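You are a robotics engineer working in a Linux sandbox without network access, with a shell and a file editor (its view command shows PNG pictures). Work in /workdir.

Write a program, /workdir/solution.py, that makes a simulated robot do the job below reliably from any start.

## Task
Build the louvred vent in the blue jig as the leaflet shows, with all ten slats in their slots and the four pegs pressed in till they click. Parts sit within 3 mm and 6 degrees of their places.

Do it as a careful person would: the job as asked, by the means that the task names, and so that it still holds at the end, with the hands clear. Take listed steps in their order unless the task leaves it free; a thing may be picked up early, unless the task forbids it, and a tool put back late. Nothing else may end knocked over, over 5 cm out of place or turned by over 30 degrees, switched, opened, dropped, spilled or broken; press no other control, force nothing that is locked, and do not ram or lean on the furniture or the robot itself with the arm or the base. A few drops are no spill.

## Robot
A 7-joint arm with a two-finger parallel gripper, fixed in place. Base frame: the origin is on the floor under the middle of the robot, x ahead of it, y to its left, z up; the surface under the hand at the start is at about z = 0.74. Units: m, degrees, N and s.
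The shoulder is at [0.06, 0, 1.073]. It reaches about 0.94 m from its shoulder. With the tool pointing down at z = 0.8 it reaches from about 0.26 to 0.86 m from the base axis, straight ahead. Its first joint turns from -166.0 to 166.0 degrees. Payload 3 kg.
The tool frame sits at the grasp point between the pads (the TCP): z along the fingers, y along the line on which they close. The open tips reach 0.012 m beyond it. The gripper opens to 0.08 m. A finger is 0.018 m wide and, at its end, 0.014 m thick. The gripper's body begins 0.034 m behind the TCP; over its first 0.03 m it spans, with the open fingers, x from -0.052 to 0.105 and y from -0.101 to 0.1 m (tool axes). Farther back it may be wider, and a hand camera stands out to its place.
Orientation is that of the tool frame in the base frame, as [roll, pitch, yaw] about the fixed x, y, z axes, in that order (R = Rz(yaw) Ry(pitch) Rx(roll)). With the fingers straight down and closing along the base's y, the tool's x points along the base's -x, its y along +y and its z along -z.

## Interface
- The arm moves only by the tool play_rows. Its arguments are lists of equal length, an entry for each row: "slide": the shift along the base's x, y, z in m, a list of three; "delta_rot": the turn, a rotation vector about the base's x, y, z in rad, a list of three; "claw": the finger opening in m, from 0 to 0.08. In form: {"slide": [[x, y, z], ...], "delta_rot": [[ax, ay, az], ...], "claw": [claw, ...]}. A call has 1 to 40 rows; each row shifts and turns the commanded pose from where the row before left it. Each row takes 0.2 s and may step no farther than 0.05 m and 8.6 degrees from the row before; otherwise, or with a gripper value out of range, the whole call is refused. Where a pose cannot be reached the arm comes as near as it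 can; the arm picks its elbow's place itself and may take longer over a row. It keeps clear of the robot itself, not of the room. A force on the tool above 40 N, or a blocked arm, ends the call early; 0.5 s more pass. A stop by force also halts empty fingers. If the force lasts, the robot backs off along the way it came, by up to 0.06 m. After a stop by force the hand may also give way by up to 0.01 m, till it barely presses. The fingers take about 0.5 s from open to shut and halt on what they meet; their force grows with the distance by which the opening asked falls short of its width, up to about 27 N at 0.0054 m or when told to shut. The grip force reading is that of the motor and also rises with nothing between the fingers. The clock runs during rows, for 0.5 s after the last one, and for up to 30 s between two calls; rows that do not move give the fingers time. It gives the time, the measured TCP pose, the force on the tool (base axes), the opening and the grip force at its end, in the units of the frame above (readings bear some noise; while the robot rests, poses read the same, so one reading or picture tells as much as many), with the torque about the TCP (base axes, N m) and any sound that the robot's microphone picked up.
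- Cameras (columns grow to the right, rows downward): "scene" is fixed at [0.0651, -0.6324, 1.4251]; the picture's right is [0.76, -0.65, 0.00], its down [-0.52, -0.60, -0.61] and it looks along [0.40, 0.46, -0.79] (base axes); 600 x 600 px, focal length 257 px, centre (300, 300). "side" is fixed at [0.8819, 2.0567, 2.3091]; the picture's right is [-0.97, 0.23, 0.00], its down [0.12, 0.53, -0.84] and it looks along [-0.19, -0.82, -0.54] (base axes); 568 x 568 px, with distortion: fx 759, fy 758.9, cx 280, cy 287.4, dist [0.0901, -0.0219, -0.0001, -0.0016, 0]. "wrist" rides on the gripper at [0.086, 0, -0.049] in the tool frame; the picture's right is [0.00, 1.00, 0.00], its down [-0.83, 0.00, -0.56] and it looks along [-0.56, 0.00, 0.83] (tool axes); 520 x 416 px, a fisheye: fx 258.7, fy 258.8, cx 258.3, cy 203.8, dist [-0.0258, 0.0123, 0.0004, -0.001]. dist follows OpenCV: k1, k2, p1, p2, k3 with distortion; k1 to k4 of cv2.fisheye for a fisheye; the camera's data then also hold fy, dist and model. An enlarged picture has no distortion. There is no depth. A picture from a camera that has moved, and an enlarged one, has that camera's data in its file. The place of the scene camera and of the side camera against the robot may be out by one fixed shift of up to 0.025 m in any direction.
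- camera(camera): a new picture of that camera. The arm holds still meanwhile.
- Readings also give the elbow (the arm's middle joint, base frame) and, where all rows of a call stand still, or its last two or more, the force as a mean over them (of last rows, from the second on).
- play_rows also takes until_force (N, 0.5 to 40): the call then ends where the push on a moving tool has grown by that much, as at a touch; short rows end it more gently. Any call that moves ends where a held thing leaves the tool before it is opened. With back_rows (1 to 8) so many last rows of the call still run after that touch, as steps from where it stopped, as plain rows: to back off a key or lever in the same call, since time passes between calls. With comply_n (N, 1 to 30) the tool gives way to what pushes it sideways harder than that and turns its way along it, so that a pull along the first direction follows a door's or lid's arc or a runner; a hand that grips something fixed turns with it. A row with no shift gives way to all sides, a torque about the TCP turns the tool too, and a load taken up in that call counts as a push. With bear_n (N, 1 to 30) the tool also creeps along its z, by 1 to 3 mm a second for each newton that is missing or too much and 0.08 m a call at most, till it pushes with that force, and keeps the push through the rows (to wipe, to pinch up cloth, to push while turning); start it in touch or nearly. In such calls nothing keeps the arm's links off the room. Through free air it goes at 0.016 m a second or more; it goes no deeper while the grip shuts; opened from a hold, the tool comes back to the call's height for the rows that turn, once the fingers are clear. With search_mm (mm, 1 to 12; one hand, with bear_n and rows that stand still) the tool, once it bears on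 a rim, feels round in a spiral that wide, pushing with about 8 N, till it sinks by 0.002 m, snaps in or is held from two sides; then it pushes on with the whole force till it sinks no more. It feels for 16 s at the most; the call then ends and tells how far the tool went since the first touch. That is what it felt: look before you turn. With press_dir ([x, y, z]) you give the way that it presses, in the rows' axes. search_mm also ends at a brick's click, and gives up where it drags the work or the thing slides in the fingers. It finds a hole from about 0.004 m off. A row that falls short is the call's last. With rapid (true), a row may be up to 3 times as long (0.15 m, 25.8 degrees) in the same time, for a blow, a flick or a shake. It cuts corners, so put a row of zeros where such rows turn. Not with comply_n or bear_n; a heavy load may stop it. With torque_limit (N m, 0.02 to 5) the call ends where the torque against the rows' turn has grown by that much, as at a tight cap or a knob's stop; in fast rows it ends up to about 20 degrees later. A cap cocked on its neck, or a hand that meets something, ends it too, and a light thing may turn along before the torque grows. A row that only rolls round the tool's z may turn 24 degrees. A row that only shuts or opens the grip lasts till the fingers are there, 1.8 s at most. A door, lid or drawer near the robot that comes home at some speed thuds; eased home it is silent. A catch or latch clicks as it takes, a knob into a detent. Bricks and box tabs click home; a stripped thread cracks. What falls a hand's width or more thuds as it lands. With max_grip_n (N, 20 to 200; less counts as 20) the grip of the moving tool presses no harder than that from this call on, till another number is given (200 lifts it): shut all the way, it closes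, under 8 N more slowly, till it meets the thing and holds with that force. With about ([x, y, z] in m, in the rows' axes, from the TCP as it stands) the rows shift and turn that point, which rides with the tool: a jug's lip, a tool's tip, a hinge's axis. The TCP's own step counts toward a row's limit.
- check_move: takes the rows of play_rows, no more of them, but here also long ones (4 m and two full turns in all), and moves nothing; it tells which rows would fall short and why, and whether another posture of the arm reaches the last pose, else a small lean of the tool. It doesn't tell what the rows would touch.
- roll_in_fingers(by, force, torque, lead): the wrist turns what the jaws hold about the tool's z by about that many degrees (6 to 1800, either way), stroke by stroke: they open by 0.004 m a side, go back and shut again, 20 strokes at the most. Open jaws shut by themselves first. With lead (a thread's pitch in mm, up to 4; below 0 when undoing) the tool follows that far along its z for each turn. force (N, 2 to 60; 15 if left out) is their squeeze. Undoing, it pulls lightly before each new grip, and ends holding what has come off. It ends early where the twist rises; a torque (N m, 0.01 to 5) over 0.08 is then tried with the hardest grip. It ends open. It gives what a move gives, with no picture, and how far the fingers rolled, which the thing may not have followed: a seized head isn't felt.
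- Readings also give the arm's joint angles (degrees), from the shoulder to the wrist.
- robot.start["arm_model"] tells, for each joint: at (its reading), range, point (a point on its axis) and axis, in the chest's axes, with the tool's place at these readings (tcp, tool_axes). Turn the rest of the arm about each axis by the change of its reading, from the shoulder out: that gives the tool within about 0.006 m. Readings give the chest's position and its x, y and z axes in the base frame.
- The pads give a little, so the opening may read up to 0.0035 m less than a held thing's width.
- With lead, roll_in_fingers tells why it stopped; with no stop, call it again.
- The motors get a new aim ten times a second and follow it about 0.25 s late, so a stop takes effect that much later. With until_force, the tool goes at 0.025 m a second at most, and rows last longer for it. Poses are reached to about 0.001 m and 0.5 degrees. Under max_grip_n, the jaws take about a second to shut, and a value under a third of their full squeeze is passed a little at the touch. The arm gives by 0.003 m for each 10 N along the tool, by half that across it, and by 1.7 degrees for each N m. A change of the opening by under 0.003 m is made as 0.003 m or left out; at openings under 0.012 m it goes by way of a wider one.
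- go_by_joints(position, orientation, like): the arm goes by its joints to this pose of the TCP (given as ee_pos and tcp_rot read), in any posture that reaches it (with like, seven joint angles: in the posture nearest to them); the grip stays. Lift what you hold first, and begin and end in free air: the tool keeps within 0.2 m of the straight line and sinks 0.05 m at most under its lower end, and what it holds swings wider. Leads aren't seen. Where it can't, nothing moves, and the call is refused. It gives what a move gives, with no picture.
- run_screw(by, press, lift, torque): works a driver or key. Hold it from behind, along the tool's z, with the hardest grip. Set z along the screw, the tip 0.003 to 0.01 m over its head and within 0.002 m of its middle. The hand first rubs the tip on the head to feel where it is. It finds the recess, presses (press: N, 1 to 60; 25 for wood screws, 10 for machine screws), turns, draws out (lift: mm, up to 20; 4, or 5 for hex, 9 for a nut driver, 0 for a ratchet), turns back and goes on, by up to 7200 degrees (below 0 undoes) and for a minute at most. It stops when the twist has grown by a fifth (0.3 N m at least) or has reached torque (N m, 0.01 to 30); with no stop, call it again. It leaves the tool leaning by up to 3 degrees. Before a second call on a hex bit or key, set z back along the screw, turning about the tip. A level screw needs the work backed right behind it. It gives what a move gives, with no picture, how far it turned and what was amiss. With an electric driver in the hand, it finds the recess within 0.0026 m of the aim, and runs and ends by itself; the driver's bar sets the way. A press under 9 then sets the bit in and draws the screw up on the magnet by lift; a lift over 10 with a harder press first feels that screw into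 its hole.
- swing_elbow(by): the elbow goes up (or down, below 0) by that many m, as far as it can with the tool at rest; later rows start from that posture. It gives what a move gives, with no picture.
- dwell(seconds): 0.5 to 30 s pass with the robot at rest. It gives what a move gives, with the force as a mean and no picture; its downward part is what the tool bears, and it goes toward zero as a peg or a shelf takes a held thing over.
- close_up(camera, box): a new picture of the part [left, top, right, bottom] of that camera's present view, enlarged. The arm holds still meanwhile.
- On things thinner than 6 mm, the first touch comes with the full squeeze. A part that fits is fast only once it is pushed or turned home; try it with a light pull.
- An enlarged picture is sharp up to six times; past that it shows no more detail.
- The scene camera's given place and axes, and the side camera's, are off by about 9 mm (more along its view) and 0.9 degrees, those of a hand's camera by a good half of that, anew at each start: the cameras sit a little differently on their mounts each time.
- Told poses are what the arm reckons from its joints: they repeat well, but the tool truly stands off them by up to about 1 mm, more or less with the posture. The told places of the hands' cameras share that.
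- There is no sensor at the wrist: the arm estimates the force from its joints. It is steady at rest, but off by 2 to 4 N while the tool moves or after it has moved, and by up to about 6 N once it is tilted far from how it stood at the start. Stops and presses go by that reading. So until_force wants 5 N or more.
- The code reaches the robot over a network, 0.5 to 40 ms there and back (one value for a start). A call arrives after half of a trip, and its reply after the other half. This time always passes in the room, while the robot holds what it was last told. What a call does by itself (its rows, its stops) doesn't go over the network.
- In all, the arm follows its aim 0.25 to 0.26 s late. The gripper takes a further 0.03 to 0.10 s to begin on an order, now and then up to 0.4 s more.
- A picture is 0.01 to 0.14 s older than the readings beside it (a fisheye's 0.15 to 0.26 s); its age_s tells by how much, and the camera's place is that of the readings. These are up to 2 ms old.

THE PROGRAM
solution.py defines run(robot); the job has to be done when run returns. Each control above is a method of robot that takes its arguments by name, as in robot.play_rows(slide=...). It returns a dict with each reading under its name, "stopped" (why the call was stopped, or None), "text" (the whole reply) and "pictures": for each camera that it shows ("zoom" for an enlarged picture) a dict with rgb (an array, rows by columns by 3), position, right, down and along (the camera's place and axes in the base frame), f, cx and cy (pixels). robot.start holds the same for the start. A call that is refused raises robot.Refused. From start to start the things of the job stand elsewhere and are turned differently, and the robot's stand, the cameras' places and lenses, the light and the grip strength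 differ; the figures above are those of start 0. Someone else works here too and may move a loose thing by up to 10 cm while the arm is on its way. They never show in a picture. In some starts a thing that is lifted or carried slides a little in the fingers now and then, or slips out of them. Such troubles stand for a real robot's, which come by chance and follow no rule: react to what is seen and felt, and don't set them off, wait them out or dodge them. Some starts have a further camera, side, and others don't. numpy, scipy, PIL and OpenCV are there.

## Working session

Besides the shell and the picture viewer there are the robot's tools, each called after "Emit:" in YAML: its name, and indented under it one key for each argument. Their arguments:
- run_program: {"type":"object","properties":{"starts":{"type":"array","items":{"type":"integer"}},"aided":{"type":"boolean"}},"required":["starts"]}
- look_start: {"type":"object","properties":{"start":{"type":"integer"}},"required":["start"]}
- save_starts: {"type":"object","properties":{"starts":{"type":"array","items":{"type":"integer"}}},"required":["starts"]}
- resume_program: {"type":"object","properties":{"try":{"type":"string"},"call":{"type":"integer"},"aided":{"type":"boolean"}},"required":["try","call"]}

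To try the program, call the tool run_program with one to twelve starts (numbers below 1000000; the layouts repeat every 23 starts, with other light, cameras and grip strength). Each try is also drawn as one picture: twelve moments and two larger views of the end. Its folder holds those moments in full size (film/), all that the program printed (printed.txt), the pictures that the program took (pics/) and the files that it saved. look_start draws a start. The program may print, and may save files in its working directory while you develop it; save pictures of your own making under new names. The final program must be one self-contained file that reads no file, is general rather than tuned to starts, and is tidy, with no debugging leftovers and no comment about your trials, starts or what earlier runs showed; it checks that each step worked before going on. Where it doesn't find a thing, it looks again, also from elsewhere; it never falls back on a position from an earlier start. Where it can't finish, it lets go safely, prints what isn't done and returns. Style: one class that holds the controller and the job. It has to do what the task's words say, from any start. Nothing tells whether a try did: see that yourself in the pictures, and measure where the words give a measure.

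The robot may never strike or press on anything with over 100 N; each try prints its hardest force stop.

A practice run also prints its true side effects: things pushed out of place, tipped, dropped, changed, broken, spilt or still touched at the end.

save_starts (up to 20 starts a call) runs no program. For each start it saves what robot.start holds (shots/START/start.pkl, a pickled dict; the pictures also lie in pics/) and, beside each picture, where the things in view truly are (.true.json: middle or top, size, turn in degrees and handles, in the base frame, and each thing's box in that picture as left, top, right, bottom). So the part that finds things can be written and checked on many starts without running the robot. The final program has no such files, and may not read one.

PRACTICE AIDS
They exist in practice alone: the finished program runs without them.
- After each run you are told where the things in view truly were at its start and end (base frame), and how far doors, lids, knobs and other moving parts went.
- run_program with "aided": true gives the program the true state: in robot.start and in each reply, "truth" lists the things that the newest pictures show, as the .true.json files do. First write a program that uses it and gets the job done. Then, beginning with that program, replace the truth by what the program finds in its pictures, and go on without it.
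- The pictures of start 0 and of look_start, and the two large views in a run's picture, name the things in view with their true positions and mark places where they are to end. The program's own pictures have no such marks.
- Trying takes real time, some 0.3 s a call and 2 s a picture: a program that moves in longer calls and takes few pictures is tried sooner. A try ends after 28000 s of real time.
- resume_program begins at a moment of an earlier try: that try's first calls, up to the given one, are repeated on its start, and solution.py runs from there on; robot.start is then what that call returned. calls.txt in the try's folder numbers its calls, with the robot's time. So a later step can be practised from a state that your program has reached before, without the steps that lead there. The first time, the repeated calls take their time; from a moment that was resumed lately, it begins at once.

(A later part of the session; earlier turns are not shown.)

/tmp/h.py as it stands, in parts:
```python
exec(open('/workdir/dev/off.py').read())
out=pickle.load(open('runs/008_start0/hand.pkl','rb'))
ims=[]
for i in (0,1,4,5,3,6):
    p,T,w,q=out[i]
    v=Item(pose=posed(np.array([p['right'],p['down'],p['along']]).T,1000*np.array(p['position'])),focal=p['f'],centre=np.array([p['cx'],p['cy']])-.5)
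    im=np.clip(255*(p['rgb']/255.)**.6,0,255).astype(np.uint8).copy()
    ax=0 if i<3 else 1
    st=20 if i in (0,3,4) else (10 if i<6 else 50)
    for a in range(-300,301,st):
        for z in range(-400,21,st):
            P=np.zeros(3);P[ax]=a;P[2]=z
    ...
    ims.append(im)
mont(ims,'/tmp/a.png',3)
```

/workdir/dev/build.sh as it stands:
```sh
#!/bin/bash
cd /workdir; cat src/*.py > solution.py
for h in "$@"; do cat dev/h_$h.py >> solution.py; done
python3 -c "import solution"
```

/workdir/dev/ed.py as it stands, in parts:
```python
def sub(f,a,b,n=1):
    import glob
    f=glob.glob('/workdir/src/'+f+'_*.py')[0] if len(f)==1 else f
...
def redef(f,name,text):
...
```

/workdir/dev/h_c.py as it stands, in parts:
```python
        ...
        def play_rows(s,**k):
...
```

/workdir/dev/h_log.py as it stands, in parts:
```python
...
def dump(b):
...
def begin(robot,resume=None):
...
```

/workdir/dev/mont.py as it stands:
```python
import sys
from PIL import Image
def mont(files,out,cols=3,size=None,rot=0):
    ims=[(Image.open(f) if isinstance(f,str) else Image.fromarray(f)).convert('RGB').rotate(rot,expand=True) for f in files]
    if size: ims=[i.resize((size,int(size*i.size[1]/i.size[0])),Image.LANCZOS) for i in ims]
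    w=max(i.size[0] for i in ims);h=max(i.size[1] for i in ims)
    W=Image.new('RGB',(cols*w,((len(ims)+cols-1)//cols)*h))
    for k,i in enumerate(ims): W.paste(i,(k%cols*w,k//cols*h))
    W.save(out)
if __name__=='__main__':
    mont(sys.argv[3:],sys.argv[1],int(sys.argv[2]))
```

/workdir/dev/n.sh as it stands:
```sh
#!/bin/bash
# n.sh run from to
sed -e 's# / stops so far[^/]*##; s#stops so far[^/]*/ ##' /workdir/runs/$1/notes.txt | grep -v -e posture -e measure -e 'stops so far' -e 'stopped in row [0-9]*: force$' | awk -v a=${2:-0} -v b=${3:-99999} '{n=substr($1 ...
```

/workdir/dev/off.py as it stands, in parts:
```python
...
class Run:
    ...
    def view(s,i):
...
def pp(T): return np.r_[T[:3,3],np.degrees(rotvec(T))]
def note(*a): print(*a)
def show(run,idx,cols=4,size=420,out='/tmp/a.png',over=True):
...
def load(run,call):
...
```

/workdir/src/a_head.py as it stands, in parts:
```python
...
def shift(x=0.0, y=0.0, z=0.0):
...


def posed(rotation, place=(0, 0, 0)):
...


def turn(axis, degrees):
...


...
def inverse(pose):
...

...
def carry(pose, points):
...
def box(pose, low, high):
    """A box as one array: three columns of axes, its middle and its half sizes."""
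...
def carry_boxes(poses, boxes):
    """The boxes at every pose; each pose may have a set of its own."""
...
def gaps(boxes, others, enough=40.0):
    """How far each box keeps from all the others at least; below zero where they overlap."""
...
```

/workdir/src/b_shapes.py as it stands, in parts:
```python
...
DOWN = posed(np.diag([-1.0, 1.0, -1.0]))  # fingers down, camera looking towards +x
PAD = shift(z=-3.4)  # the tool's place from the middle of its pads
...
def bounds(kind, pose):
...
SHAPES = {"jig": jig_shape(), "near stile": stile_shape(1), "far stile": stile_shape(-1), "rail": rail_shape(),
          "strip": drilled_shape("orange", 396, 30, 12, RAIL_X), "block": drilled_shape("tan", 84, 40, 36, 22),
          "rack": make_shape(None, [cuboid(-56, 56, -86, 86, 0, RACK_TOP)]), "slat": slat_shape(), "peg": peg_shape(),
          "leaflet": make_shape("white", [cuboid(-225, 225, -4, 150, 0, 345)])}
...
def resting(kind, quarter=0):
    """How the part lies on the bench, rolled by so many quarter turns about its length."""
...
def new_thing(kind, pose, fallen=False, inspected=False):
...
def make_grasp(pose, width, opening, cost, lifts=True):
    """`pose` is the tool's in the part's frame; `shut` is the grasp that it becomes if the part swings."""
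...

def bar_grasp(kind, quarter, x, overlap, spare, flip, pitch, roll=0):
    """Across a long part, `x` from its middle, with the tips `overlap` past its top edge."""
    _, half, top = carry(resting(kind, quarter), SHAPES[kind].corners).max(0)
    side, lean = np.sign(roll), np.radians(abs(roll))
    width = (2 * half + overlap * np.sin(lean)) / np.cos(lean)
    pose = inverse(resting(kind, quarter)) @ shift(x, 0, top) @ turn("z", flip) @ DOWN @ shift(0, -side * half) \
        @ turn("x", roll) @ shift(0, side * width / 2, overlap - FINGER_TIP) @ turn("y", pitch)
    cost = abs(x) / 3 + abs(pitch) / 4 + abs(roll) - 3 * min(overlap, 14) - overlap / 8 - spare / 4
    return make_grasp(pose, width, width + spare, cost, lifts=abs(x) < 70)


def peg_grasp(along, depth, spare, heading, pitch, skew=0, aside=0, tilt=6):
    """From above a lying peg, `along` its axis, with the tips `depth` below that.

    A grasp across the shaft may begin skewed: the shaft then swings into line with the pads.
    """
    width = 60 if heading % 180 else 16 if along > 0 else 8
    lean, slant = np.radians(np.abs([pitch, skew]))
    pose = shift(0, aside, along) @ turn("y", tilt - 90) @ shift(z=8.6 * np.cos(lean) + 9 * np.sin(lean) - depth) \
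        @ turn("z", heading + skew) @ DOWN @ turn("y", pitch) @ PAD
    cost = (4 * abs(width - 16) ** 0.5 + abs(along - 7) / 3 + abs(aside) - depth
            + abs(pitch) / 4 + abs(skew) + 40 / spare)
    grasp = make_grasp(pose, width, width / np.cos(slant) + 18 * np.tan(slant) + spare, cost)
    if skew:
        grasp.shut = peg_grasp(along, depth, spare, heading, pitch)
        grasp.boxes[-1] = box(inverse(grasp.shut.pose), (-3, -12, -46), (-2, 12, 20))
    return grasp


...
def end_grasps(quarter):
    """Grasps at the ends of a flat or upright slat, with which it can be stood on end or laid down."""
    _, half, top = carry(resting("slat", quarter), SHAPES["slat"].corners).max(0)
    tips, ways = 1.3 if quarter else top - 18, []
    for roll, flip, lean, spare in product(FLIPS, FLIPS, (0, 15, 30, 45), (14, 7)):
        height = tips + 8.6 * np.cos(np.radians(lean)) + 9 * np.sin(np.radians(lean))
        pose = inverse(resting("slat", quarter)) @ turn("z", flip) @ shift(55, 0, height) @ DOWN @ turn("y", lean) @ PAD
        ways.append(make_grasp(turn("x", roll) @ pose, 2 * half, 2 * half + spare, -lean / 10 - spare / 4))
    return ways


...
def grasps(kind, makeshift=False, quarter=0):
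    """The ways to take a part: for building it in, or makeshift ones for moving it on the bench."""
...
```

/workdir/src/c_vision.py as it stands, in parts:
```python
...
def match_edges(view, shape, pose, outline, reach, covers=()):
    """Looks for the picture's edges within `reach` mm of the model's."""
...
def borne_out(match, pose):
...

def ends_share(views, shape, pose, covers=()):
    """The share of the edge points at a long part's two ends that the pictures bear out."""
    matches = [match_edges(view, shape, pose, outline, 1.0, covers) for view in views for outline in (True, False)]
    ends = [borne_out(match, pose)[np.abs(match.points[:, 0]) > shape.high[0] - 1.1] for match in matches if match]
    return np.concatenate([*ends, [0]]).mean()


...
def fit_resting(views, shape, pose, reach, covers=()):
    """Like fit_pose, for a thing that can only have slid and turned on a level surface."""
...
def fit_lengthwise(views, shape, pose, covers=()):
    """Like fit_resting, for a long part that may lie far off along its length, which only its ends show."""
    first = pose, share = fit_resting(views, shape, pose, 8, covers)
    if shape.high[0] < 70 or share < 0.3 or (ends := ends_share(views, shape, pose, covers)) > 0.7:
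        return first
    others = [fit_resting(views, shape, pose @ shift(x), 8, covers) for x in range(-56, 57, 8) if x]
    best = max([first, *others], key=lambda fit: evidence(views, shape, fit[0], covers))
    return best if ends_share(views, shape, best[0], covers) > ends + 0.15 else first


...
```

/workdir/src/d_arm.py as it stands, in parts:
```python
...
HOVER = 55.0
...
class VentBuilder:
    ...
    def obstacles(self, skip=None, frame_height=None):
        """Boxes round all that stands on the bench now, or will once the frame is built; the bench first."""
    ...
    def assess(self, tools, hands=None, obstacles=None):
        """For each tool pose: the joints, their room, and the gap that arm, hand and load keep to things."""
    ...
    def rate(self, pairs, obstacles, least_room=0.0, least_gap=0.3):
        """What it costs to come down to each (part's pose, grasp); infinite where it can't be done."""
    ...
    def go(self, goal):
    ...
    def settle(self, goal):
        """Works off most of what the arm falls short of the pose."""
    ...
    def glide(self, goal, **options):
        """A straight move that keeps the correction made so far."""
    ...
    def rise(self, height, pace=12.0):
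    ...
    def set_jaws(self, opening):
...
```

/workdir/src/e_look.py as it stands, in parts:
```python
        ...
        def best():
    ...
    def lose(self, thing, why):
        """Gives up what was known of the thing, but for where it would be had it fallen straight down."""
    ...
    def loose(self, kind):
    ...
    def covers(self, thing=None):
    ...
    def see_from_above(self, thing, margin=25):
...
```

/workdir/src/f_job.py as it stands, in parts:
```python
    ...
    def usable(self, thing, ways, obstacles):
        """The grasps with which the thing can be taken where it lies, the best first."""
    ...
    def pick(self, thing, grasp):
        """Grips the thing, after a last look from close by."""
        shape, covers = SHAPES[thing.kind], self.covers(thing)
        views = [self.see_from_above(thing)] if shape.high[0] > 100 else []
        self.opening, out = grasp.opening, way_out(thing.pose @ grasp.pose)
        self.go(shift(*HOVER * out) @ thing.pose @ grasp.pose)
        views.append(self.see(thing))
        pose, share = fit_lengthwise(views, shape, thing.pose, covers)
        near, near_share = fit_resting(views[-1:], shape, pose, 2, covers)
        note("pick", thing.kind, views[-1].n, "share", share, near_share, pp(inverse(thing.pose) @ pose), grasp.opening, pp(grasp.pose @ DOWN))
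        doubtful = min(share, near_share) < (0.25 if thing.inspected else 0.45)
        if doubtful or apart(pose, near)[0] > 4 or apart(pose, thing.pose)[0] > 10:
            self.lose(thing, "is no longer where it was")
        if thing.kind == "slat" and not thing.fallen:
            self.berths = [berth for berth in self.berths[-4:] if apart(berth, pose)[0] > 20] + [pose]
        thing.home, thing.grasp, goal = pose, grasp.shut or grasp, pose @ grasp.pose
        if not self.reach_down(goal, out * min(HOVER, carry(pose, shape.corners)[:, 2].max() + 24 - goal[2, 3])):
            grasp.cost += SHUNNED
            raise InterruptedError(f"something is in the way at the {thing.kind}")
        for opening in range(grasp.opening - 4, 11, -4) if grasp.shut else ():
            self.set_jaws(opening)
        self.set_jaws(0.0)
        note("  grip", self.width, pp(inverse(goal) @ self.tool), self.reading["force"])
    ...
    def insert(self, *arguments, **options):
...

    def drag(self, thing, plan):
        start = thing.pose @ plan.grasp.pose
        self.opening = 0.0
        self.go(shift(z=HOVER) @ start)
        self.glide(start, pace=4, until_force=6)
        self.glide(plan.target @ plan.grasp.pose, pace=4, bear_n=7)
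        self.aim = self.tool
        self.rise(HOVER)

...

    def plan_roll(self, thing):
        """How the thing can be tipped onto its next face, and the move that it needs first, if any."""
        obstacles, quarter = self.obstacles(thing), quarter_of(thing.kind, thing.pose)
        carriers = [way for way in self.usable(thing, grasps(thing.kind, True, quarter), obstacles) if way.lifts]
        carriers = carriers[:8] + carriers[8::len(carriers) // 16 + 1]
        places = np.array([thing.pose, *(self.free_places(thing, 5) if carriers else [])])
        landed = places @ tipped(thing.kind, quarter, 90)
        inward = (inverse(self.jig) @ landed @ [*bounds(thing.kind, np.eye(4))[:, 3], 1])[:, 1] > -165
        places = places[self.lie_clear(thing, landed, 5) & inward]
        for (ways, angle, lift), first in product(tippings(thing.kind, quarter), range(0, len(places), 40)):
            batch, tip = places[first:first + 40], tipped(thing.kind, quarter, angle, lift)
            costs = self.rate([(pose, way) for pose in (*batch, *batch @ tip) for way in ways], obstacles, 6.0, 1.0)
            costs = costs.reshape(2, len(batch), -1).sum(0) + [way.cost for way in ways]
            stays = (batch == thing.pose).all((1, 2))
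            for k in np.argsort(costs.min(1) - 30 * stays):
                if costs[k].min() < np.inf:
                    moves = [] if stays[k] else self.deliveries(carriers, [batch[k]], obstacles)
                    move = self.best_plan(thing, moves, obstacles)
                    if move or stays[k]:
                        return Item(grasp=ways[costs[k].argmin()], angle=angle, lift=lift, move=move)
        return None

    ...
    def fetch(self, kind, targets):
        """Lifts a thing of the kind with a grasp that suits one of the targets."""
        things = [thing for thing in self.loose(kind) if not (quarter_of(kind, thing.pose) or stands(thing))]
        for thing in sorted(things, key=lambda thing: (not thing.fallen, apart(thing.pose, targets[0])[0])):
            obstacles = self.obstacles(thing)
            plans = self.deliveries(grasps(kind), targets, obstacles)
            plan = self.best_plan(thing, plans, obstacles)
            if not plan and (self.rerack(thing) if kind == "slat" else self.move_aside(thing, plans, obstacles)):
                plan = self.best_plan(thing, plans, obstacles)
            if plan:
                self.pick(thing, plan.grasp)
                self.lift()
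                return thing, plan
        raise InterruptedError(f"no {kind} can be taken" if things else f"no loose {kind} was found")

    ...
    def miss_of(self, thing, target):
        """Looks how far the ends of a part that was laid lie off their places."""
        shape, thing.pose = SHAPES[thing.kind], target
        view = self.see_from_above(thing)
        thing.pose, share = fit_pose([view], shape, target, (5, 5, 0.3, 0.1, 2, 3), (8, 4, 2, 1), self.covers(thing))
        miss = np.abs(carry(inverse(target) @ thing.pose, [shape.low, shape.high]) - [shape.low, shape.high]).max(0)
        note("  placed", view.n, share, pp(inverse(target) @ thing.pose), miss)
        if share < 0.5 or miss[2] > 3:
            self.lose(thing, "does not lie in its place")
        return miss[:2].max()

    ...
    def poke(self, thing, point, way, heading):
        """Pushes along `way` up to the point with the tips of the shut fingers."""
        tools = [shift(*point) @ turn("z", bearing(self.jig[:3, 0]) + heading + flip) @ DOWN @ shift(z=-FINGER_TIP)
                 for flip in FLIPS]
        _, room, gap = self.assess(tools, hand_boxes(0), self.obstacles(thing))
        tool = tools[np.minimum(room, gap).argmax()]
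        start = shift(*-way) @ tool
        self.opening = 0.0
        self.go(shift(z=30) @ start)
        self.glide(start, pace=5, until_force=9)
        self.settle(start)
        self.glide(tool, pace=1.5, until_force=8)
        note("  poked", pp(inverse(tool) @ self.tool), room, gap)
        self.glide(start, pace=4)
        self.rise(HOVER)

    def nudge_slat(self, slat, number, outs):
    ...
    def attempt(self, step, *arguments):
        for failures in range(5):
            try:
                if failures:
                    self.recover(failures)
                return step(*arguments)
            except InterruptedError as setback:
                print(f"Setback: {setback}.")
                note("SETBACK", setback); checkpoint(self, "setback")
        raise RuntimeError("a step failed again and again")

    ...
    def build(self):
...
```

View /tmp/a.png

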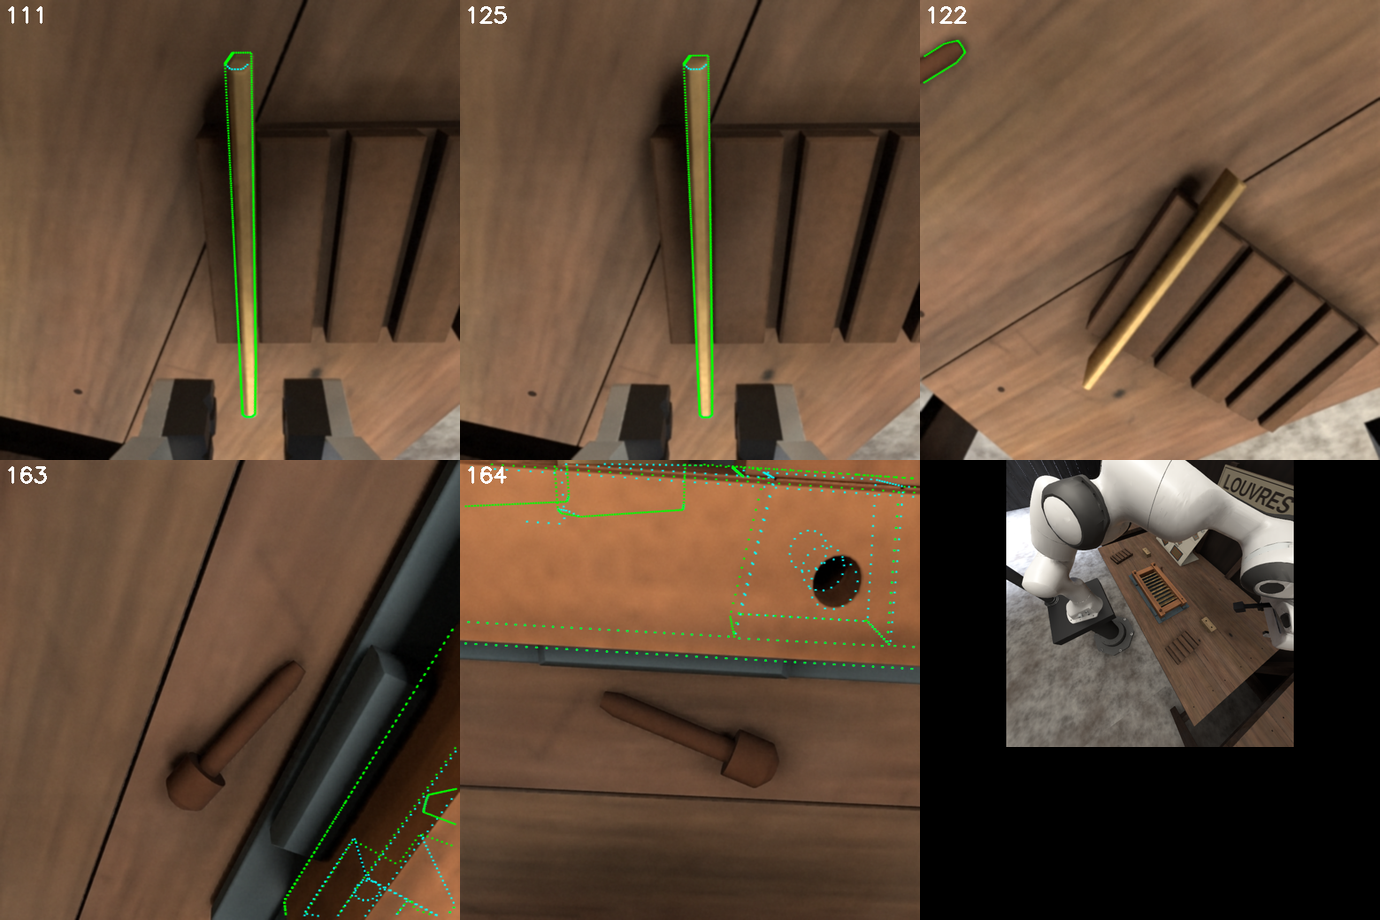

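```bash
cd /workdir; python3 - <<'E'
import sys; sys.path.insert(0,'dev')
from ed import *
redef('c','ends_share','''
def ends_seen(views, shape, pose, covers=()):
    """Which of the edge points at a long part's two ends the pictures bear out."""
    matches = [match_edges(view, shape, pose, outline, 1.0, covers) for view in views for outline in (True, False)]
    ends = [borne_out(match, pose)[np.abs(match.points[:, 0]) > shape.high[0] - 1.1] for match in matches if match]
    return np.concatenate([*ends, [0]])
''')
sub('c','''(ends := ends_share(views, shape, pose, covers)) > 0.7:''','''(ends := ends_seen(views, shape, pose, covers)).mean() > 0.7:''')
sub('c','''    return best if ends_share(views, shape, best[0], covers) > ends + 0.15 else first
''','''    seen = ends_seen(views, shape, best[0], covers)
    return best if seen.sum() / max(len(seen), 0.8 * len(ends)) > ends.mean() + 0.15 else first
''')
E
cat > dev/slatlen.py <<'E'
exec(open('/workdir/dev/off.py').read())
import re
from multiprocessing import Pool
def job(name):
    try: r=Run(name)
    except Exception as e: return []
    idx=[int(m) for m in re.findall(r'pick slat (\d+)',open(r.dir+'/notes.txt').read())]
    if len(r.files)!=len(r.log): return []
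    out=[]; rng=np.random.default_rng(0)
    for i in idx:
        v=r.view(i); L=r.log[i]; r.b.things=L['things']; r.b.held=None
        for t in r.b.things: t.__dict__.setdefault('fallen',False)
        t=min([t for t in L['things'] if t.kind=='slat' and not t.built],key=lambda t:np.linalg.norm((inverse(t.pose)@v.tool)[:2,3]))
        if t.fallen: continue
        sh=SHAPES['slat']; cov=r.b.covers(t); p0,s0=fit_resting([v],sh,t.pose,8,cov); p1,s1=fit_lengthwise([v],sh,t.pose,cov)
        d=rng.choice([-25,-15,-10,10,15,25]); p2,s2=fit_lengthwise([v],sh,p1@shift(d),cov) if i%3==0 else (p1,0)
        out.append((name,i,round((inverse(p0)@p1)[0,3],1),round(ends_seen([v],sh,p0,cov).mean(),2),round(ends_seen([v],sh,p1,cov).mean(),2),d*(i%3==0),round((inverse(p1)@p2)[0,3],1)))
    return out
names=[d.split('/')[-1] for d in sorted(glob.glob('/workdir/runs/0[234]*')) if os.path.exists(d+'/log.pkl')]
with Pool(os.cpu_count()) as p: res=sum(p.map(job,names,1),[])
print(len(res),sum(r[5]!=0 for r in res))
for r in res:
    if abs(r[2])>1 or abs(r[6])>2: print(*r)
E
time OMP_NUM_THREADS=1 OPENBLAS_NUM_THREADS=1 python3 dev/slatlen.py;  bash dev/n.sh 043_start47 72 125 | grep -v drift; grep -a -B2 -A4 'no longer' runs/043_start47/notes.txt | grep -v -e drift -e posture| cut -c1-150; grep -a -B20 'did not go' runs/043_start50/notes.txt | grep -a -v stopped | cut -c1-110 | head -5
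```

```text
321 111
021_start13 96 0.0 0.8 0.8 -25 -21.8
021_start15 84 0.0 0.64 0.64 -25 -22.3
021_start3 84 0.0 0.76 0.76 -25 -22.6
022_start14 105 0.0 0.91 0.91 -25 -21.6
030_start4 132 0.0 0.77 0.77 -25 -27.7
030_start6 132 0.0 0.8 0.8 10 57.6
030_start6 147 0.0 0.88 0.88 -25 -24.4
040_start23 192 0.0 0.66 0.66 -25 -14.7
040_start25 187 3.6 0.23 0.62 0 0.0
040_start25 201 0.0 0.55 0.55 -25 -19.4
040_start34 81 0.0 0.53 0.53 25 28.9
041_start23 99 0.0 0.69 0.69 -15 -5.3
041_start24 60 0.0 0.89 0.89 25 28.4
041_start25 146 4.3 0.27 0.63 0 0.0
041_start34 102 0.0 0.8 0.8 -25 -26.8
041_start34 117 0.0 0.89 0.89 -25 -27.8
041_start34 132 0.0 0.86 0.86 15 16.6
041_start35 129 13.9 0.14 0.94 25 0.0
042_start18 90 0.0 0.82 0.82 -25 -23.0
043_start46 87 0.0 0.74 0.74 -15 -18.4
043_start46 108 0.0 0.77 0.77 -15 -18.0
043_start47 138 0.0 0.68 0.68 15 13.9
043_start48 105 0.0 0.82 0.82 -25 -20.8
043_start48 117 0.0 0.82 0.82 -25 -20.9
043_start49 63 0.0 0.91 0.91 25 24.3
043_start49 108 0.0 0.91 0.91 15 13.7
043_start51 66 0.0 0.47 0.47 25 29.0
043_start51 111 0.0 0.44 0.44 15 45.2
043_start51 139 54.5 0.38 0.89 0 0.0
043_start51 153 0.0 0.57 0.57 10 44.8
043_start52 63 0.0 0.92 0.92 25 28.9
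043_start52 108 0.0 0.91 0.91 15 16.3
043_start53 81 0.0 0.6 0.6 -25 -28.0
043_start53 96 0.0 0.95 0.95 -15 -14.5
[75]   relocated 27 0.96 (-0.01 -0.11 0.48 0.69 -0 -0.07)
[75] move aside peg (273.24 -21.56 -0.85 56.27 69.81 -62.49) (303.6 22.5 -0.85 13 83.28 -14.43)
[77] pick peg 28 share 0.87 0.87 (0.02 -0.3 0.16 -0.67 0 0.07) 30 (-9.96 0 7.16 -136.87 -0 116.9)
[83]   grip 14.6 (-0.3 -0.08 -0.25 0.09 -0.19 -0.02) [-1.3, -0.1, 1.2]
[88]   in hand 30 (0 -0 0) 0.87 0.87
[89] SETBACK the peg slipped out of the fingers
[90] CHECKPOINT setback 90 t 186.9
[117] inspect peg 41 0.83 (298.48 27.71 -0.85 11.76 83.41 -13.06) 0 from (299.16 27.21 -0.85 14.65 83.08 -16.27)
[117] move aside peg (298.48 27.71 -0.9 11.75 83.41 -13.07) (293.44 15.63 -0.85 -10.22 83.55 11.35)
[120] pick peg 44 share 0.97 0.98 (0.02 0.31 0.16 0.17 0 -0.02) 30 (-7.96 0 7.84 -120.44 -0 133.77)
[123]   grip 14.9 (-0.06 -0.48 0.08 -0.4 -0 0.02) [-2.4, 0.9, 0.1]
[258] CHECKPOINT left rail 258 t 544.6
[260] pick rail 75 share 0.22 0.25 (-0.62 -0.59 0 0 0 1.02) 52 (0 0 29.7 0 0 180)
[260] SETBACK the rail is no longer where it was
[261] CHECKPOINT setback 261 t 551.9
[289] inspect rail 86 0.92 (518.71 80.74 -8.8 -0 -0 -0.32) 0 from (520 82 -8.8 0 0 0)
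[292] pick rail 89 share 0.98 0.98 (0.1 -0.11 0 0 0 0.06) 52 (0 0 37.7 -37.42 0 176.07)
[301]   grip 35.5 (0.13 -0.37 -0.6 0.07 -0.3 0.08) [-0.3, 1.0, 2.4]
--
[675]   placed 161 0.52 (0.56 -0.69 0.06 0 -0.26 0.3) (0.65 1.72 0.95)
[679] pick strip 163 share 0.34 0.44 (0.11 2.13 -0 -0 0 -0.05) 46 (0 0 17.5 0 0 0)
[679] SETBACK the strip is no longer where it was
[680] CHECKPOINT setback 680 t 1216.1
[708] inspect strip 174 0.84 (-0.72 75.49 40.06 -0.18 -1.31 -177.59) 0 from (-0.37 80.92 40.06 -0.4 -0 -179.76)
[729]   down (2.59 1.88) 22.09 (22.11 22.11) [-0.4, 0.9, 0.3] [-0.02, -0.07, 0.0]
[735]   down (0.99 3.04) 22.19 (22.17 22.17) [0.4, 0.3, 0.6] [0.07, -0.11, 0.13]
[741]   down (-0.99 3.04) 21.99 (22.01 22.01) [0.9, 0.3, 0.0] [0.2, 0.05, 0.03]
[747]   down (-2.59 1.88) 21.89 (21.91 21.91) [0.2, 0.0, 0.3] [0.26, 0.0, 0.06]
[750]   down (-3.2 0) 21.79 (21.82 21.82) [0.1, -0.7, -0.3] [0.23, -0.12, 0.06]
real	0m58.536s
user	1m49.005s
sys	0m0.977s
```

```bash
cd /workdir; python3 - <<'E'
import sys; sys.path.insert(0,'dev')
from ed import *
sub('f','''        views = [self.see_from_above(thing)] if shape.high[0] > 100 else []
''','''        views = [] if thing.kind == "peg" else [self.see_from_above(thing)]
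''')
sub('f','''        if thing.kind == "slat" and not thing.fallen:
''','''        pose = pose if shape.high[0] > 100 else near  # the near view shows too little of the longest parts
        if thing.kind == "slat" and not thing.fallen:
''')
E
for k in stile rail strip; do echo $k $(grep -a -h -B3 "CHECKPOINT.*$k" runs/0[34]*/notes.txt | grep -a placed | awk '{print $4}' | sort -n | head -14); done; cat > /tmp/t.py <<'E'
exec(open('/workdir/dev/off.py').read())
ims=show('043_start47',[159,160,161],out=None)+show('042_start18',[125,126,127],out=None)
mont(ims,'/tmp/a.png',3,460)
E
python3 /tmp/t.py; bash dev/n.sh 043_start47 650 676 | grep -v drift
```

```text
stile 0.95 0.95 0.97 0.97 0.97 0.97 0.97 0.98 0.98 0.98 0.98 0.98 0.98 0.98
rail 0.83 0.84 0.86 0.86 0.86 0.86 0.86 0.87 0.87 0.87 0.87 0.88 0.88 0.88
strip 0.96 0.96 0.97 0.97 0.97 0.97 0.97 0.98 0.98 1.0 1.0 1.0 1.0 1.0
[651] pick strip 158 share 0.99 1.0 (0.05 0.52 -0 -0 0 -0) 46 (0 0 17.5 0 0 0)
[660]   grip 29.0 (-0.05 -0.35 -0.5 0.29 -0.12 -0.15) [-1.1, 1.5, 4.6]
[665]   in hand 160 (0 -0 0) 0.81 0.81
[670]   down (0 0) 0.48 (0.48 0.48) [-0.8, -0.5, 3.9] [0.2, -0.29, 0.06]
[675]   placed 161 0.52 (0.56 -0.69 0.06 0 -0.26 0.3) (0.65 1.72 0.95)
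```

View /tmp/a.png

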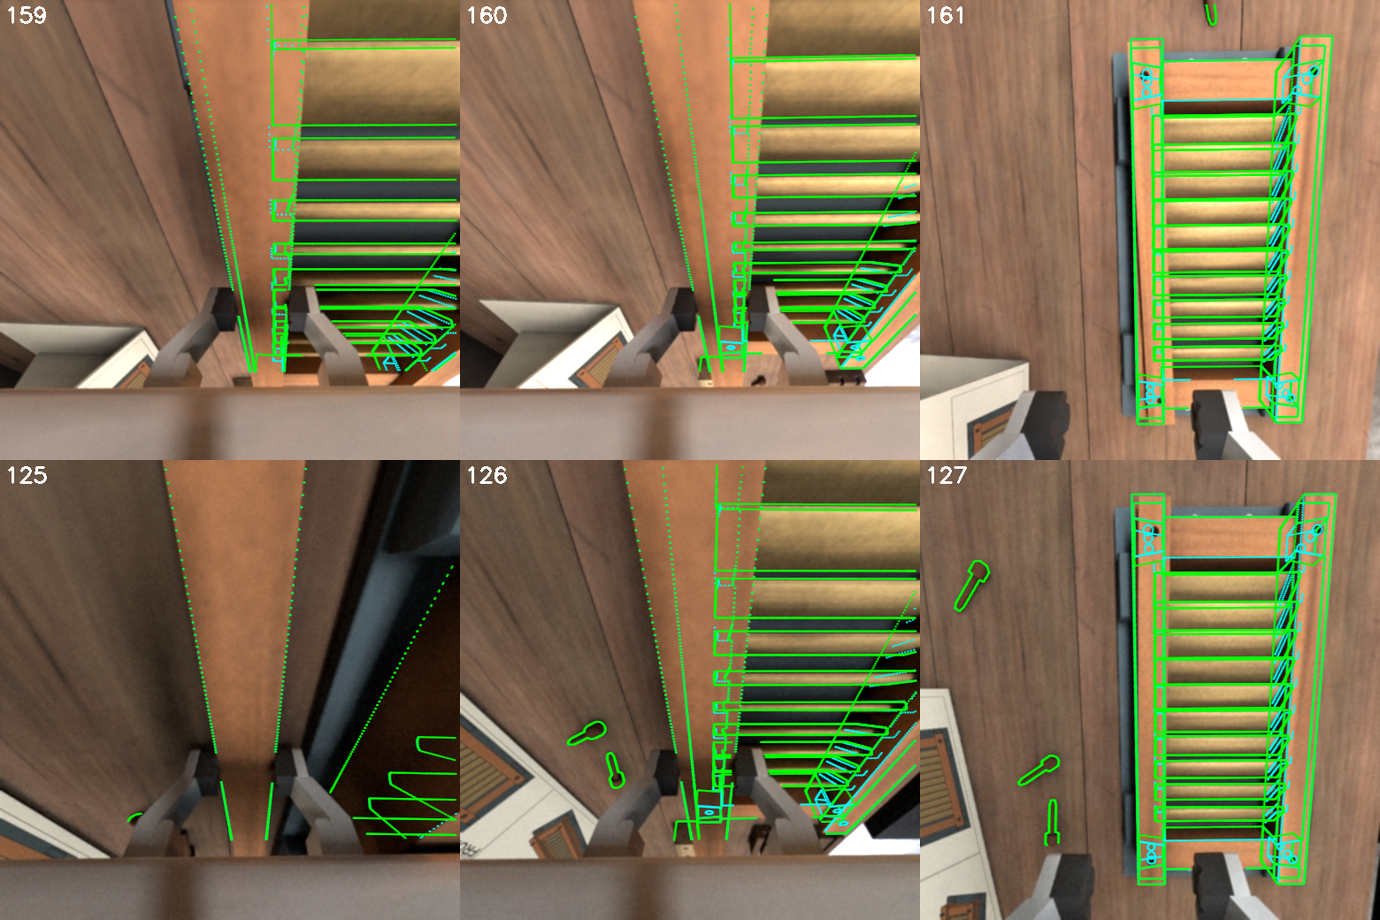

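```bash
cd /workdir; sed -i 's/if share < 0.5 or miss\[2\] > 3:/if share < 0.65 or miss[2] > 3.5:/' src/f_job.py; cat > dev/nearmap.py <<'E'
exec(open('/workdir/dev/off.py').read())
from multiprocessing import Pool
b=load('043_start48',801); b.things=[t for t in b.things if t.built or t.kind!='peg']; ways=grasps('peg',True); print(len(ways)); ob=b.obstacles()
solids=[box(np.eye(4),(-3,-3,-44),(3,3,0)),box(np.eye(4),(-6,-7.5,0),(6,7.5,15))]
def row(p):
    out=''
    for a in range(0,360,10):
        t=new_thing('peg',b.jig@shift(*p,-8.8)@turn('z',a)@resting('peg'))
        if gaps(carry_boxes([t.pose],solids),ob[1:]).min()<0: out+=' '; continue
        ok=b.usable(t,ways,ob)
        out+={8:'s',16:'h',60:'e'}[ok[0].width] if ok else '.'
    return f'{p[0]:4d}{p[1]:5d} {out}'
with Pool(2) as P: print('\n'.join(P.map(row,[(0,y) for y in (127,132,138,145,152,160,170,180,195)]+[(150,y) for y in (127,138,152,170)]+[(0,-138),(0,-152)]+[(x,0) for x in (230,238,246,255,270,290)])))
E
time OMP_NUM_THREADS=1 OPENBLAS_NUM_THREADS=1 python3 dev/nearmap.py
```

```text
1140
   0  127 e.               .e                 
   0  132 e..             ..e.               .
   0  138 ee..           ..eees             se
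   0  145 eeeshh       hhseeeeess         ssee
   0  152 eeeehhhhhhhhhhheeeeeeesshhhhhhhsseee
   0  160 eeeehhhhhhhhhhheeeeeeesshhhhhhhsseee
   0  170 eeehhhhhhhhhhhhheeeeeeshhhhhhhhhseee
   0  180 eehhhhhhhhhhhhhhheeeeshhhhhhhhhhhsee
   0  195 ehhhhhhhhhhhhhhhhheshhhhhhhhhhhhhhhs
 150  127 e.               .e                 
 150  138 eehh           ..eee.             .e
 150  152 eehhhhhhhhhhhhheeeeeessssshhhsssseee
 150  170 ehhhhhhhhhhhhhhheeeeesshhhhhhhhhseee
   0 -138 ee.             s.ee..           ...
   0 -152 eeeessssshhshssseeeeeesshhhhhhhhhsee
 230    0         .e                 e.       
 238    0       ..eees             seee..     
 246    0     hhsshhssss         sssshhsshh   
 255    0 hhhhhhsshhhhesshhhhhhhssehhhhsshhhhh
 270    0 hhhhhhhshhhhhhhhhhhhhhhhhhhhhshhhhhh
 290    0 hhsssshhhhhhhhhhhhhhhhhhhhhhhhhssshh
real	1m20.946s
user	2m11.354s
sys	0m1.905s
```

```bash
cd /workdir; python3 - <<'E'
import sys; sys.path.insert(0,'dev')
from ed import *
sub('b','''def bar_grasp(kind''','''def leaning(pitch):
    """The tool leaning in the plane of its pads, with their middle over the origin and their lowest corner level with it."""
    lean = np.radians(abs(pitch))
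    return shift(z=8.6 * np.cos(lean) + 9 * np.sin(lean)) @ DOWN @ turn("y", pitch) @ PAD


def bar_grasp(kind'''.replace("The tool leaning in the plane of its pads, with their middle over the origin and their lowest corner level with it.","A leaning tool, with the middle of its pads over the origin and their lowest corner level with it."))
sub('b','''    lean, slant = np.radians(np.abs([pitch, skew]))
    pose = shift(0, aside, along) @ turn("y", tilt - 90) @ shift(z=8.6 * np.cos(lean) + 9 * np.sin(lean) - depth) \\
        @ turn("z", heading + skew) @ DOWN @ turn("y", pitch) @ PAD
''','''    slant = np.radians(abs(skew))
    pose = shift(0, aside, along) @ turn("y", tilt - 90) @ shift(z=-depth) @ turn("z", heading + skew) @ leaning(pitch)
''')
sub('b','''        height = tips + 8.6 * np.cos(np.radians(lean)) + 9 * np.sin(np.radians(lean))
        pose = inverse(resting("slat", quarter)) @ turn("z", flip) @ shift(55, 0, height) @ DOWN @ turn("y", lean) @ PAD
''','''        pose = inverse(resting("slat", quarter)) @ turn("z", flip) @ shift(55, 0, tips) @ leaning(lean)
''')
sub('f','''    def plan_roll(self, thing):''','''    def plan_shove(self, peg):
        """Where a stroke of the shut fingers begins and ends that pushes a peg towards more room."""
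        strokes, obstacles, shut = [], self.obstacles(peg), make_grasp(np.eye(4), 0, 0, 0)
        for (along, depth), angle, heading, pitch in product(((7, 3), (7, -3), (-28, 1)), range(0, 360, 15),
                                                             range(0, 360, 90), (0, 20, 40)):
            spot = posed(self.jig[:3, :3], carry(peg.pose, (0, 0, along))) @ turn("z", angle)
            hand = shift(z=-depth) @ turn("z", heading) @ leaning(pitch)
            strokes.append([spot @ shift(-26) @ hand, spot @ shift(5) @ hand, spot @ shift(25)])
        starts, ends, aims = np.swapaxes(strokes, 0, 1)
        room = gaps(carry_boxes(aims, [box(np.eye(4), (-5, -5, -1), (5, 5, 5))]), obstacles[1:])[:, 0]
        costs = (self.rate([(start, shut) for start in starts], [*obstacles, bounds("peg", peg.pose)])
                 + self.rate([(end, shut) for end in ends], obstacles) - np.where(room > 0, room.clip(max=30), -np.inf))
        return (starts[costs.argmin()], ends[costs.argmin()]) if np.isfinite(costs).any() else None

    def shove(self, peg):
        """The last resort for a peg that no grasp fits."""
        if stroke := self.plan_shove(peg):
            note("shove", pp(inverse(self.jig) @ peg.pose), *[pp(inverse(self.jig) @ end @ DOWN) for end in stroke])
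            self.push(*stroke)
            self.lose(peg, "had to be pushed out of a tight spot")

    def plan_roll(self, thing):''')
sub('f','''        start = shift(*-way) @ tool
        self.opening = 0.0
        self.go(shift(z=30) @ start)
        self.glide(start, pace=5, until_force=9)
        self.settle(start)
        self.glide(tool, pace=1.5, until_force=8)
        note("  poked", pp(inverse(tool) @ self.tool), room, gap)
        self.glide(start, pace=4)
        self.rise(HOVER)
''','''        self.push(shift(*-way) @ tool, tool)
''')
sub('f','''    def drag(self, thing, plan):''','''    def push(self, start, end):
        """One gentle stroke of the shut fingers, and back."""
        self.opening = 0.0
        self.go(shift(z=HOVER) @ start)
        self.settle(shift(z=HOVER) @ start)
        self.glide(start, pace=5, until_force=9)
        self.settle(start)
        self.glide(end, pace=1.5, until_force=8)
        note("  pushed", pp(inverse(end) @ self.tool))
        self.glide(shift(z=3) @ start, pace=4, until_force=9)
        self.rise(HOVER)

    def drag(self, thing, plan):''')
sub('f','''        raise InterruptedError(f"no {kind} can be taken"''','''        for peg in things if kind == "peg" else ():
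            self.shove(peg)
        raise InterruptedError(f"no {kind} can be taken"''')
sub('f','for failures in range(5):','for failures in range(7):')
E
cat > dev/h_p.py <<'E'

# deliberate peg drops over and beside the built frame
LIMIT=5
SEED=1
def run(robot):
    b = begin(robot); rng=np.random.default_rng(SEED+int(robot.start['t']*10)); fetch=b.fetch; fails=[0]
    def fetch2(kind,t):
        thing,plan=fetch(kind,t)
        if kind=='peg' and not fails[0]:
            for _ in range(50):
                xy=rng.uniform((-205,-105),(205,105)); T=(plan.target if rng.random()<.6 else thing.home)@inverse(thing.grip)
                T[:3,3]=carry(b.jig,(*xy,rng.uniform(115,135)))
                _,room,gap=b.assess([T])
                if room[0]>3 and gap[0]>5: break
            b.go(T); note('DROP',xy)
            b.robot.play_rows(slide=[[0,0,0]]*6,delta_rot=[[0,0,0]]*6,claw=[.03]*6); b.set_jaws(0.0)
        return thing,plan
    b.fetch=fetch2; _ck=checkpoint
    def ck(b,tag):
        _ck(b,tag); fails[0]=fails[0]+1 if tag=='setback' else 0
        if fails[0]>=LIMIT: raise RuntimeError('dev limit')
    globals()['checkpoint']=ck
    try: b.build()
    finally: dump(b)
E
cat > /tmp/t.py <<'E'
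exec(open('/workdir/dev/off.py').read())
b=load('043_start48',801); t=b.loose('peg')[0]; t0=time.time(); s=b.plan_shove(t); print([pp(inverse(b.jig)@e@DOWN) for e in s],time.time()-t0)
for p,a in (((0,127),10),((0,132),20),((0,132),160),((0,138),30),((150,127),10),((150,138),150),((0,-138),340),((230,0),80),((238,0),60)):
    t.pose=b.jig@shift(*p,-8.8)@turn('z',a)@resting('peg'); s=b.plan_shove(t); print(p,a,s and [pp(inverse(b.jig)@e@DOWN)[:3] for e in s])
E
python3 /tmp/t.py; bash dev/build.sh log p; rm -f notes.txt; grep -a -H 'CHECKPOINT far cover' runs/043*/notes.txt | cut -c6-70
```

```text
[array([-182.98,  129.13,   17.91,  -46.68,   19.34,  128.25]), array([-161.06,  151.05,   17.91,  -46.68,   19.34,  128.25])] 0.45114898681640625
(0, 127) 10 [array([ 46.06, 125.03,  17.24]), array([ 16.11, 133.06,  17.24])]
(0, 132) 20 [array([ 19.7 , 114.33,  17.24]), array([ 19.7 , 145.33,  17.24])]
(0, 132) 160 [array([-19.7 , 114.33,  17.24]), array([-19.7 , 145.33,  17.24])]
(0, 138) 30 [array([ 24.32, 125.48,  17.86]), array([ 16.29, 155.42,  17.86])]
(150, 127) 10 [array([196.06, 125.03,  17.24]), array([166.11, 133.06,  17.24])]
(150, 138) 150 [array([108.24, 137.37,  17.86]), array([135.08, 152.87,  17.86])]
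(0, -138) 340 [array([  19.7 , -119.17,   14.88]), array([  19.7 , -150.17,   14.88])]
(230, 0) 80 [array([208.8 ,  20.64,  17.24]), array([239.8 ,  20.64,  17.24])]
(238, 0) 60 [array([241.75,  43.27,  14.88]), array([249.77,  13.32,  14.88])]
043_start46/notes.txt:[600] CHECKPOINT far cover strip 600 t 1061
043_start47/notes.txt:[740] CHECKPOINT far cover strip 740 t 1328
043_start48/notes.txt:[635] CHECKPOINT far cover strip 635 t 1107
043_start49/notes.txt:[651] CHECKPOINT far cover strip 651 t 1070
043_start50/notes.txt:[540] CHECKPOINT far cover strip 540 t 940.
043_start52/notes.txt:[593] CHECKPOINT far cover strip 593 t 1042
043_start53/notes.txt:[568] CHECKPOINT far cover strip 568 t 974.
043_start54/notes.txt:[590] CHECKPOINT far cover strip 590 t 1010
043_start56/notes.txt:[612] CHECKPOINT far cover strip 612 t 1059
```

Emit:
resume_program:
  try: "043_start48"
  call: 801

```text
start 48: the program ran to its end; ended at 1612 s after 83 calls; force stops 1, the hardest at 45 N; side effects: none; picture: runs/044_start48/film.png
truly, at the start (base frame, m): near louvre stile middle [0.501, 0.186, 0.76], turned 0.0 degrees; dovetailed rail middle [0.651, 0.382, 0.76], turned -96.0 degrees; cover strip middle [0.34, -0.046, 0.746], turned -89.0 degrees; louvre slat middle [0.355, 0.322, 0.77], turned 180.0 degrees; louvre slat middle [0.387, 0.329, 0.77], turned 180.0 degrees; louvre slat middle [0.419, 0.337, 0.77], turned 180.0 degrees; louvre slat middle [0.451, 0.345, 0.77], turned 180.0 degrees; louvre slat middle [0.483, 0.353, 0.77], turned 180.0 degrees; far louvre stile middle [0.52, -0.382, 0.76], turned 0.0 degrees; dovetailed rail middle [0.638, -0.605, 0.76], turned -86.0 degrees; cover strip middle [0.74, -0.062, 0.746], turned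 91.0 degrees; louvre slat middle [0.356, -0.509, 0.77], turned -145.0 degrees; louvre slat middle [0.389, -0.505, 0.77], turned -145.0 degrees; louvre slat middle [0.422, -0.501, 0.77], turned -145.0 degrees; louvre slat middle [0.454, -0.497, 0.77], turned -145.0 degrees; louvre slat middle [0.487, -0.492, 0.77], turned -145.0 degrees
truly, at the end (base frame, m): near louvre stile middle [0.415, -0.11, 0.769], turned -90.0 degrees; dovetailed rail middle [0.496, 0.058, 0.769], turned 90.0 degrees; cover strip middle [0.416, -0.111, 0.795], turned -90.0 degrees; louvre slat middle [0.495, -0.04, 0.769], turned 90.0 degrees; louvre slat middle [0.495, -0.012, 0.769], turned 90.0 degrees; louvre slat middle [0.495, 0.016, 0.769], turned 90.0 degrees; louvre slat middle [0.496, -0.208, 0.769], turned 90.0 degrees; louvre slat middle [0.495, -0.236, 0.769], turned 90.0 degrees; far louvre stile middle [0.575, -0.11, 0.769], turned -90.0 degrees; dovetailed rail middle [0.495, -0.278, 0.769], turned 90.0 degrees; cover strip middle [0.576, -0.11, 0.795], turned 90.0 degrees; louvre slat middle [0.495, -0.18, 0.769], turned 90.0 degrees; louvre slat middle [0.496, -0.152, 0.769], turned 90.0 degrees; louvre slat middle [0.495, -0.124, 0.769], turned 90.0 degrees; louvre slat middle [0.495, -0.096, 0.769], turned 90.0 degrees; louvre slat middle [0.495, -0.068, 0.769], turned 90.0 degrees
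Setback: the peg had to be pushed out of a tight spot.
The vent is built.
```

Emit:
resume_program:
  try: "043_start46"
  call: 600

```text
start 46: the program ran to its end; ended at 1560 s after 219 calls; force stops 0; side effects: none; picture: runs/045_start46/film.png
truly, at the start (base frame, m): near louvre stile middle [0.467, 0.048, 0.76], turned 177.0 degrees; dovetailed rail middle [0.508, 0.239, 0.76], turned 1.0 degrees; cover strip middle [0.297, -0.226, 0.746], turned -92.0 degrees; louvre slat middle [0.293, 0.237, 0.77], turned 148.0 degrees; louvre slat middle [0.323, 0.223, 0.77], turned 148.0 degrees; louvre slat middle [0.353, 0.209, 0.77], turned 148.0 degrees; louvre slat middle [0.383, 0.195, 0.77], turned 148.0 degrees; louvre slat middle [0.413, 0.181, 0.77], turned 148.0 degrees; far louvre stile middle [0.55, -0.461, 0.76], turned -2.0 degrees; dovetailed rail middle [0.486, -0.599, 0.76], turned -5.0 degrees; cover strip middle [0.614, -0.212, 0.746], turned 87.0 degrees; louvre slat middle [0.287, -0.632, 0.77], turned 0.0 degrees; louvre slat middle [0.32, -0.631, 0.77], turned 0.0 degrees; louvre slat middle [0.352, -0.629, 0.77], turned 0.0 degrees; louvre slat middle [0.385, -0.628, 0.77], turned 0.0 degrees; louvre slat middle [0.418, -0.626, 0.77], turned 0.0 degrees
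truly, at the end (base frame, m): near louvre stile middle [0.365, -0.21, 0.769], turned -90.0 degrees; dovetailed rail middle [0.445, -0.042, 0.769], turned 90.0 degrees; cover strip middle [0.366, -0.211, 0.795], turned -90.0 degrees; louvre slat middle [0.444, -0.336, 0.769], turned 90.0 degrees; louvre slat middle [0.445, -0.168, 0.769], turned 90.0 degrees; louvre slat middle [0.444, -0.14, 0.769], turned 90.0 degrees; louvre slat middle [0.445, -0.112, 0.769], turned 90.0 degrees; louvre slat middle [0.445, -0.084, 0.769], turned 90.0 degrees; far louvre stile middle [0.525, -0.21, 0.769], turned -90.0 degrees; dovetailed rail middle [0.445, -0.378, 0.769], turned -90.0 degrees; cover strip middle [0.526, -0.212, 0.795], turned -90.0 degrees; louvre slat middle [0.444, -0.308, 0.769], turned 90.0 degrees; louvre slat middle [0.445, -0.28, 0.769], turned 90.0 degrees; louvre slat middle [0.445, -0.252, 0.769], turned 90.0 degrees; louvre slat middle [0.445, -0.224, 0.769], turned 90.0 degrees; louvre slat middle [0.445, -0.196, 0.769], turned 90.0 degrees
Setback: the peg is no longer where it was.
Setback: the peg was not found again.
Setback: the peg was not found again.
Setback: the peg was not found again.
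Setback: the peg was not found again.
Stopped, because dev limit. Not done: peg 3, peg 4.
```

Emit:
resume_program:
  try: "043_start49"
  call: 651

```text
start 49: the program ran to its end; ended at 1846 s after 384 calls; force stops 0; side effects: none; picture: runs/046_start49/film.png
truly, at the start (base frame, m): near louvre stile middle [0.332, 0.466, 0.76], turned 45.0 degrees; dovetailed rail middle [0.232, 0.614, 0.76], turned 49.0 degrees; cover strip middle [0.373, 0.168, 0.746], turned -38.0 degrees; louvre slat middle [0.094, 0.467, 0.77], turned -137.0 degrees; louvre slat middle [0.118, 0.489, 0.77], turned -137.0 degrees; louvre slat middle [0.142, 0.512, 0.77], turned -135.0 degrees; louvre slat middle [0.166, 0.535, 0.77], turned -138.0 degrees; louvre slat middle [0.19, 0.557, 0.77], turned -137.0 degrees; far louvre stile middle [0.834, 0.286, 0.76], turned -46.0 degrees; dovetailed rail middle [0.854, -0.007, 0.76], turned 49.0 degrees; cover strip middle [0.611, 0.385, 0.746], turned -44.0 degrees; louvre slat middle [0.666, -0.103, 0.77], turned -135.0 degrees; louvre slat middle [0.694, -0.084, 0.77], turned -135.0 degrees; louvre slat middle [0.721, -0.065, 0.77], turned -135.0 degrees; louvre slat middle [0.748, -0.047, 0.77], turned -135.0 degrees; louvre slat middle [0.775, -0.028, 0.77], turned -135.0 degrees
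truly, at the end (base frame, m): near louvre stile middle [0.442, 0.215, 0.769], turned -45.0 degrees; dovetailed rail middle [0.38, 0.391, 0.769], turned -45.0 degrees; cover strip middle [0.442, 0.215, 0.795], turned -45.0 degrees; louvre slat middle [0.587, 0.183, 0.769], turned 135.0 degrees; louvre slat middle [0.469, 0.302, 0.769], turned 135.0 degrees; louvre slat middle [0.449, 0.322, 0.769], turned 135.0 degrees; louvre slat middle [0.429, 0.342, 0.769], turned 135.0 degrees; louvre slat middle [0.409, 0.361, 0.769], turned 135.0 degrees; far louvre stile middle [0.555, 0.329, 0.769], turned -45.0 degrees; dovetailed rail middle [0.617, 0.154, 0.769], turned -45.0 degrees; cover strip middle [0.555, 0.329, 0.795], turned -45.0 degrees; louvre slat middle [0.568, 0.204, 0.769], turned 135.0 degrees; louvre slat middle [0.548, 0.223, 0.769], turned 135.0 degrees; louvre slat middle [0.508, 0.262, 0.769], turned 135.0 degrees; louvre slat middle [0.489, 0.283, 0.769], turned 135.0 degrees; louvre slat middle [0.528, 0.243, 0.769], turned 135.0 degrees
Setback: the peg slipped out of the fingers.
Setback: the peg slipped out of the fingers.
Setback: the peg had to be pushed out of a tight spot.
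Setback: no peg can be taken.
The vent is built.
```

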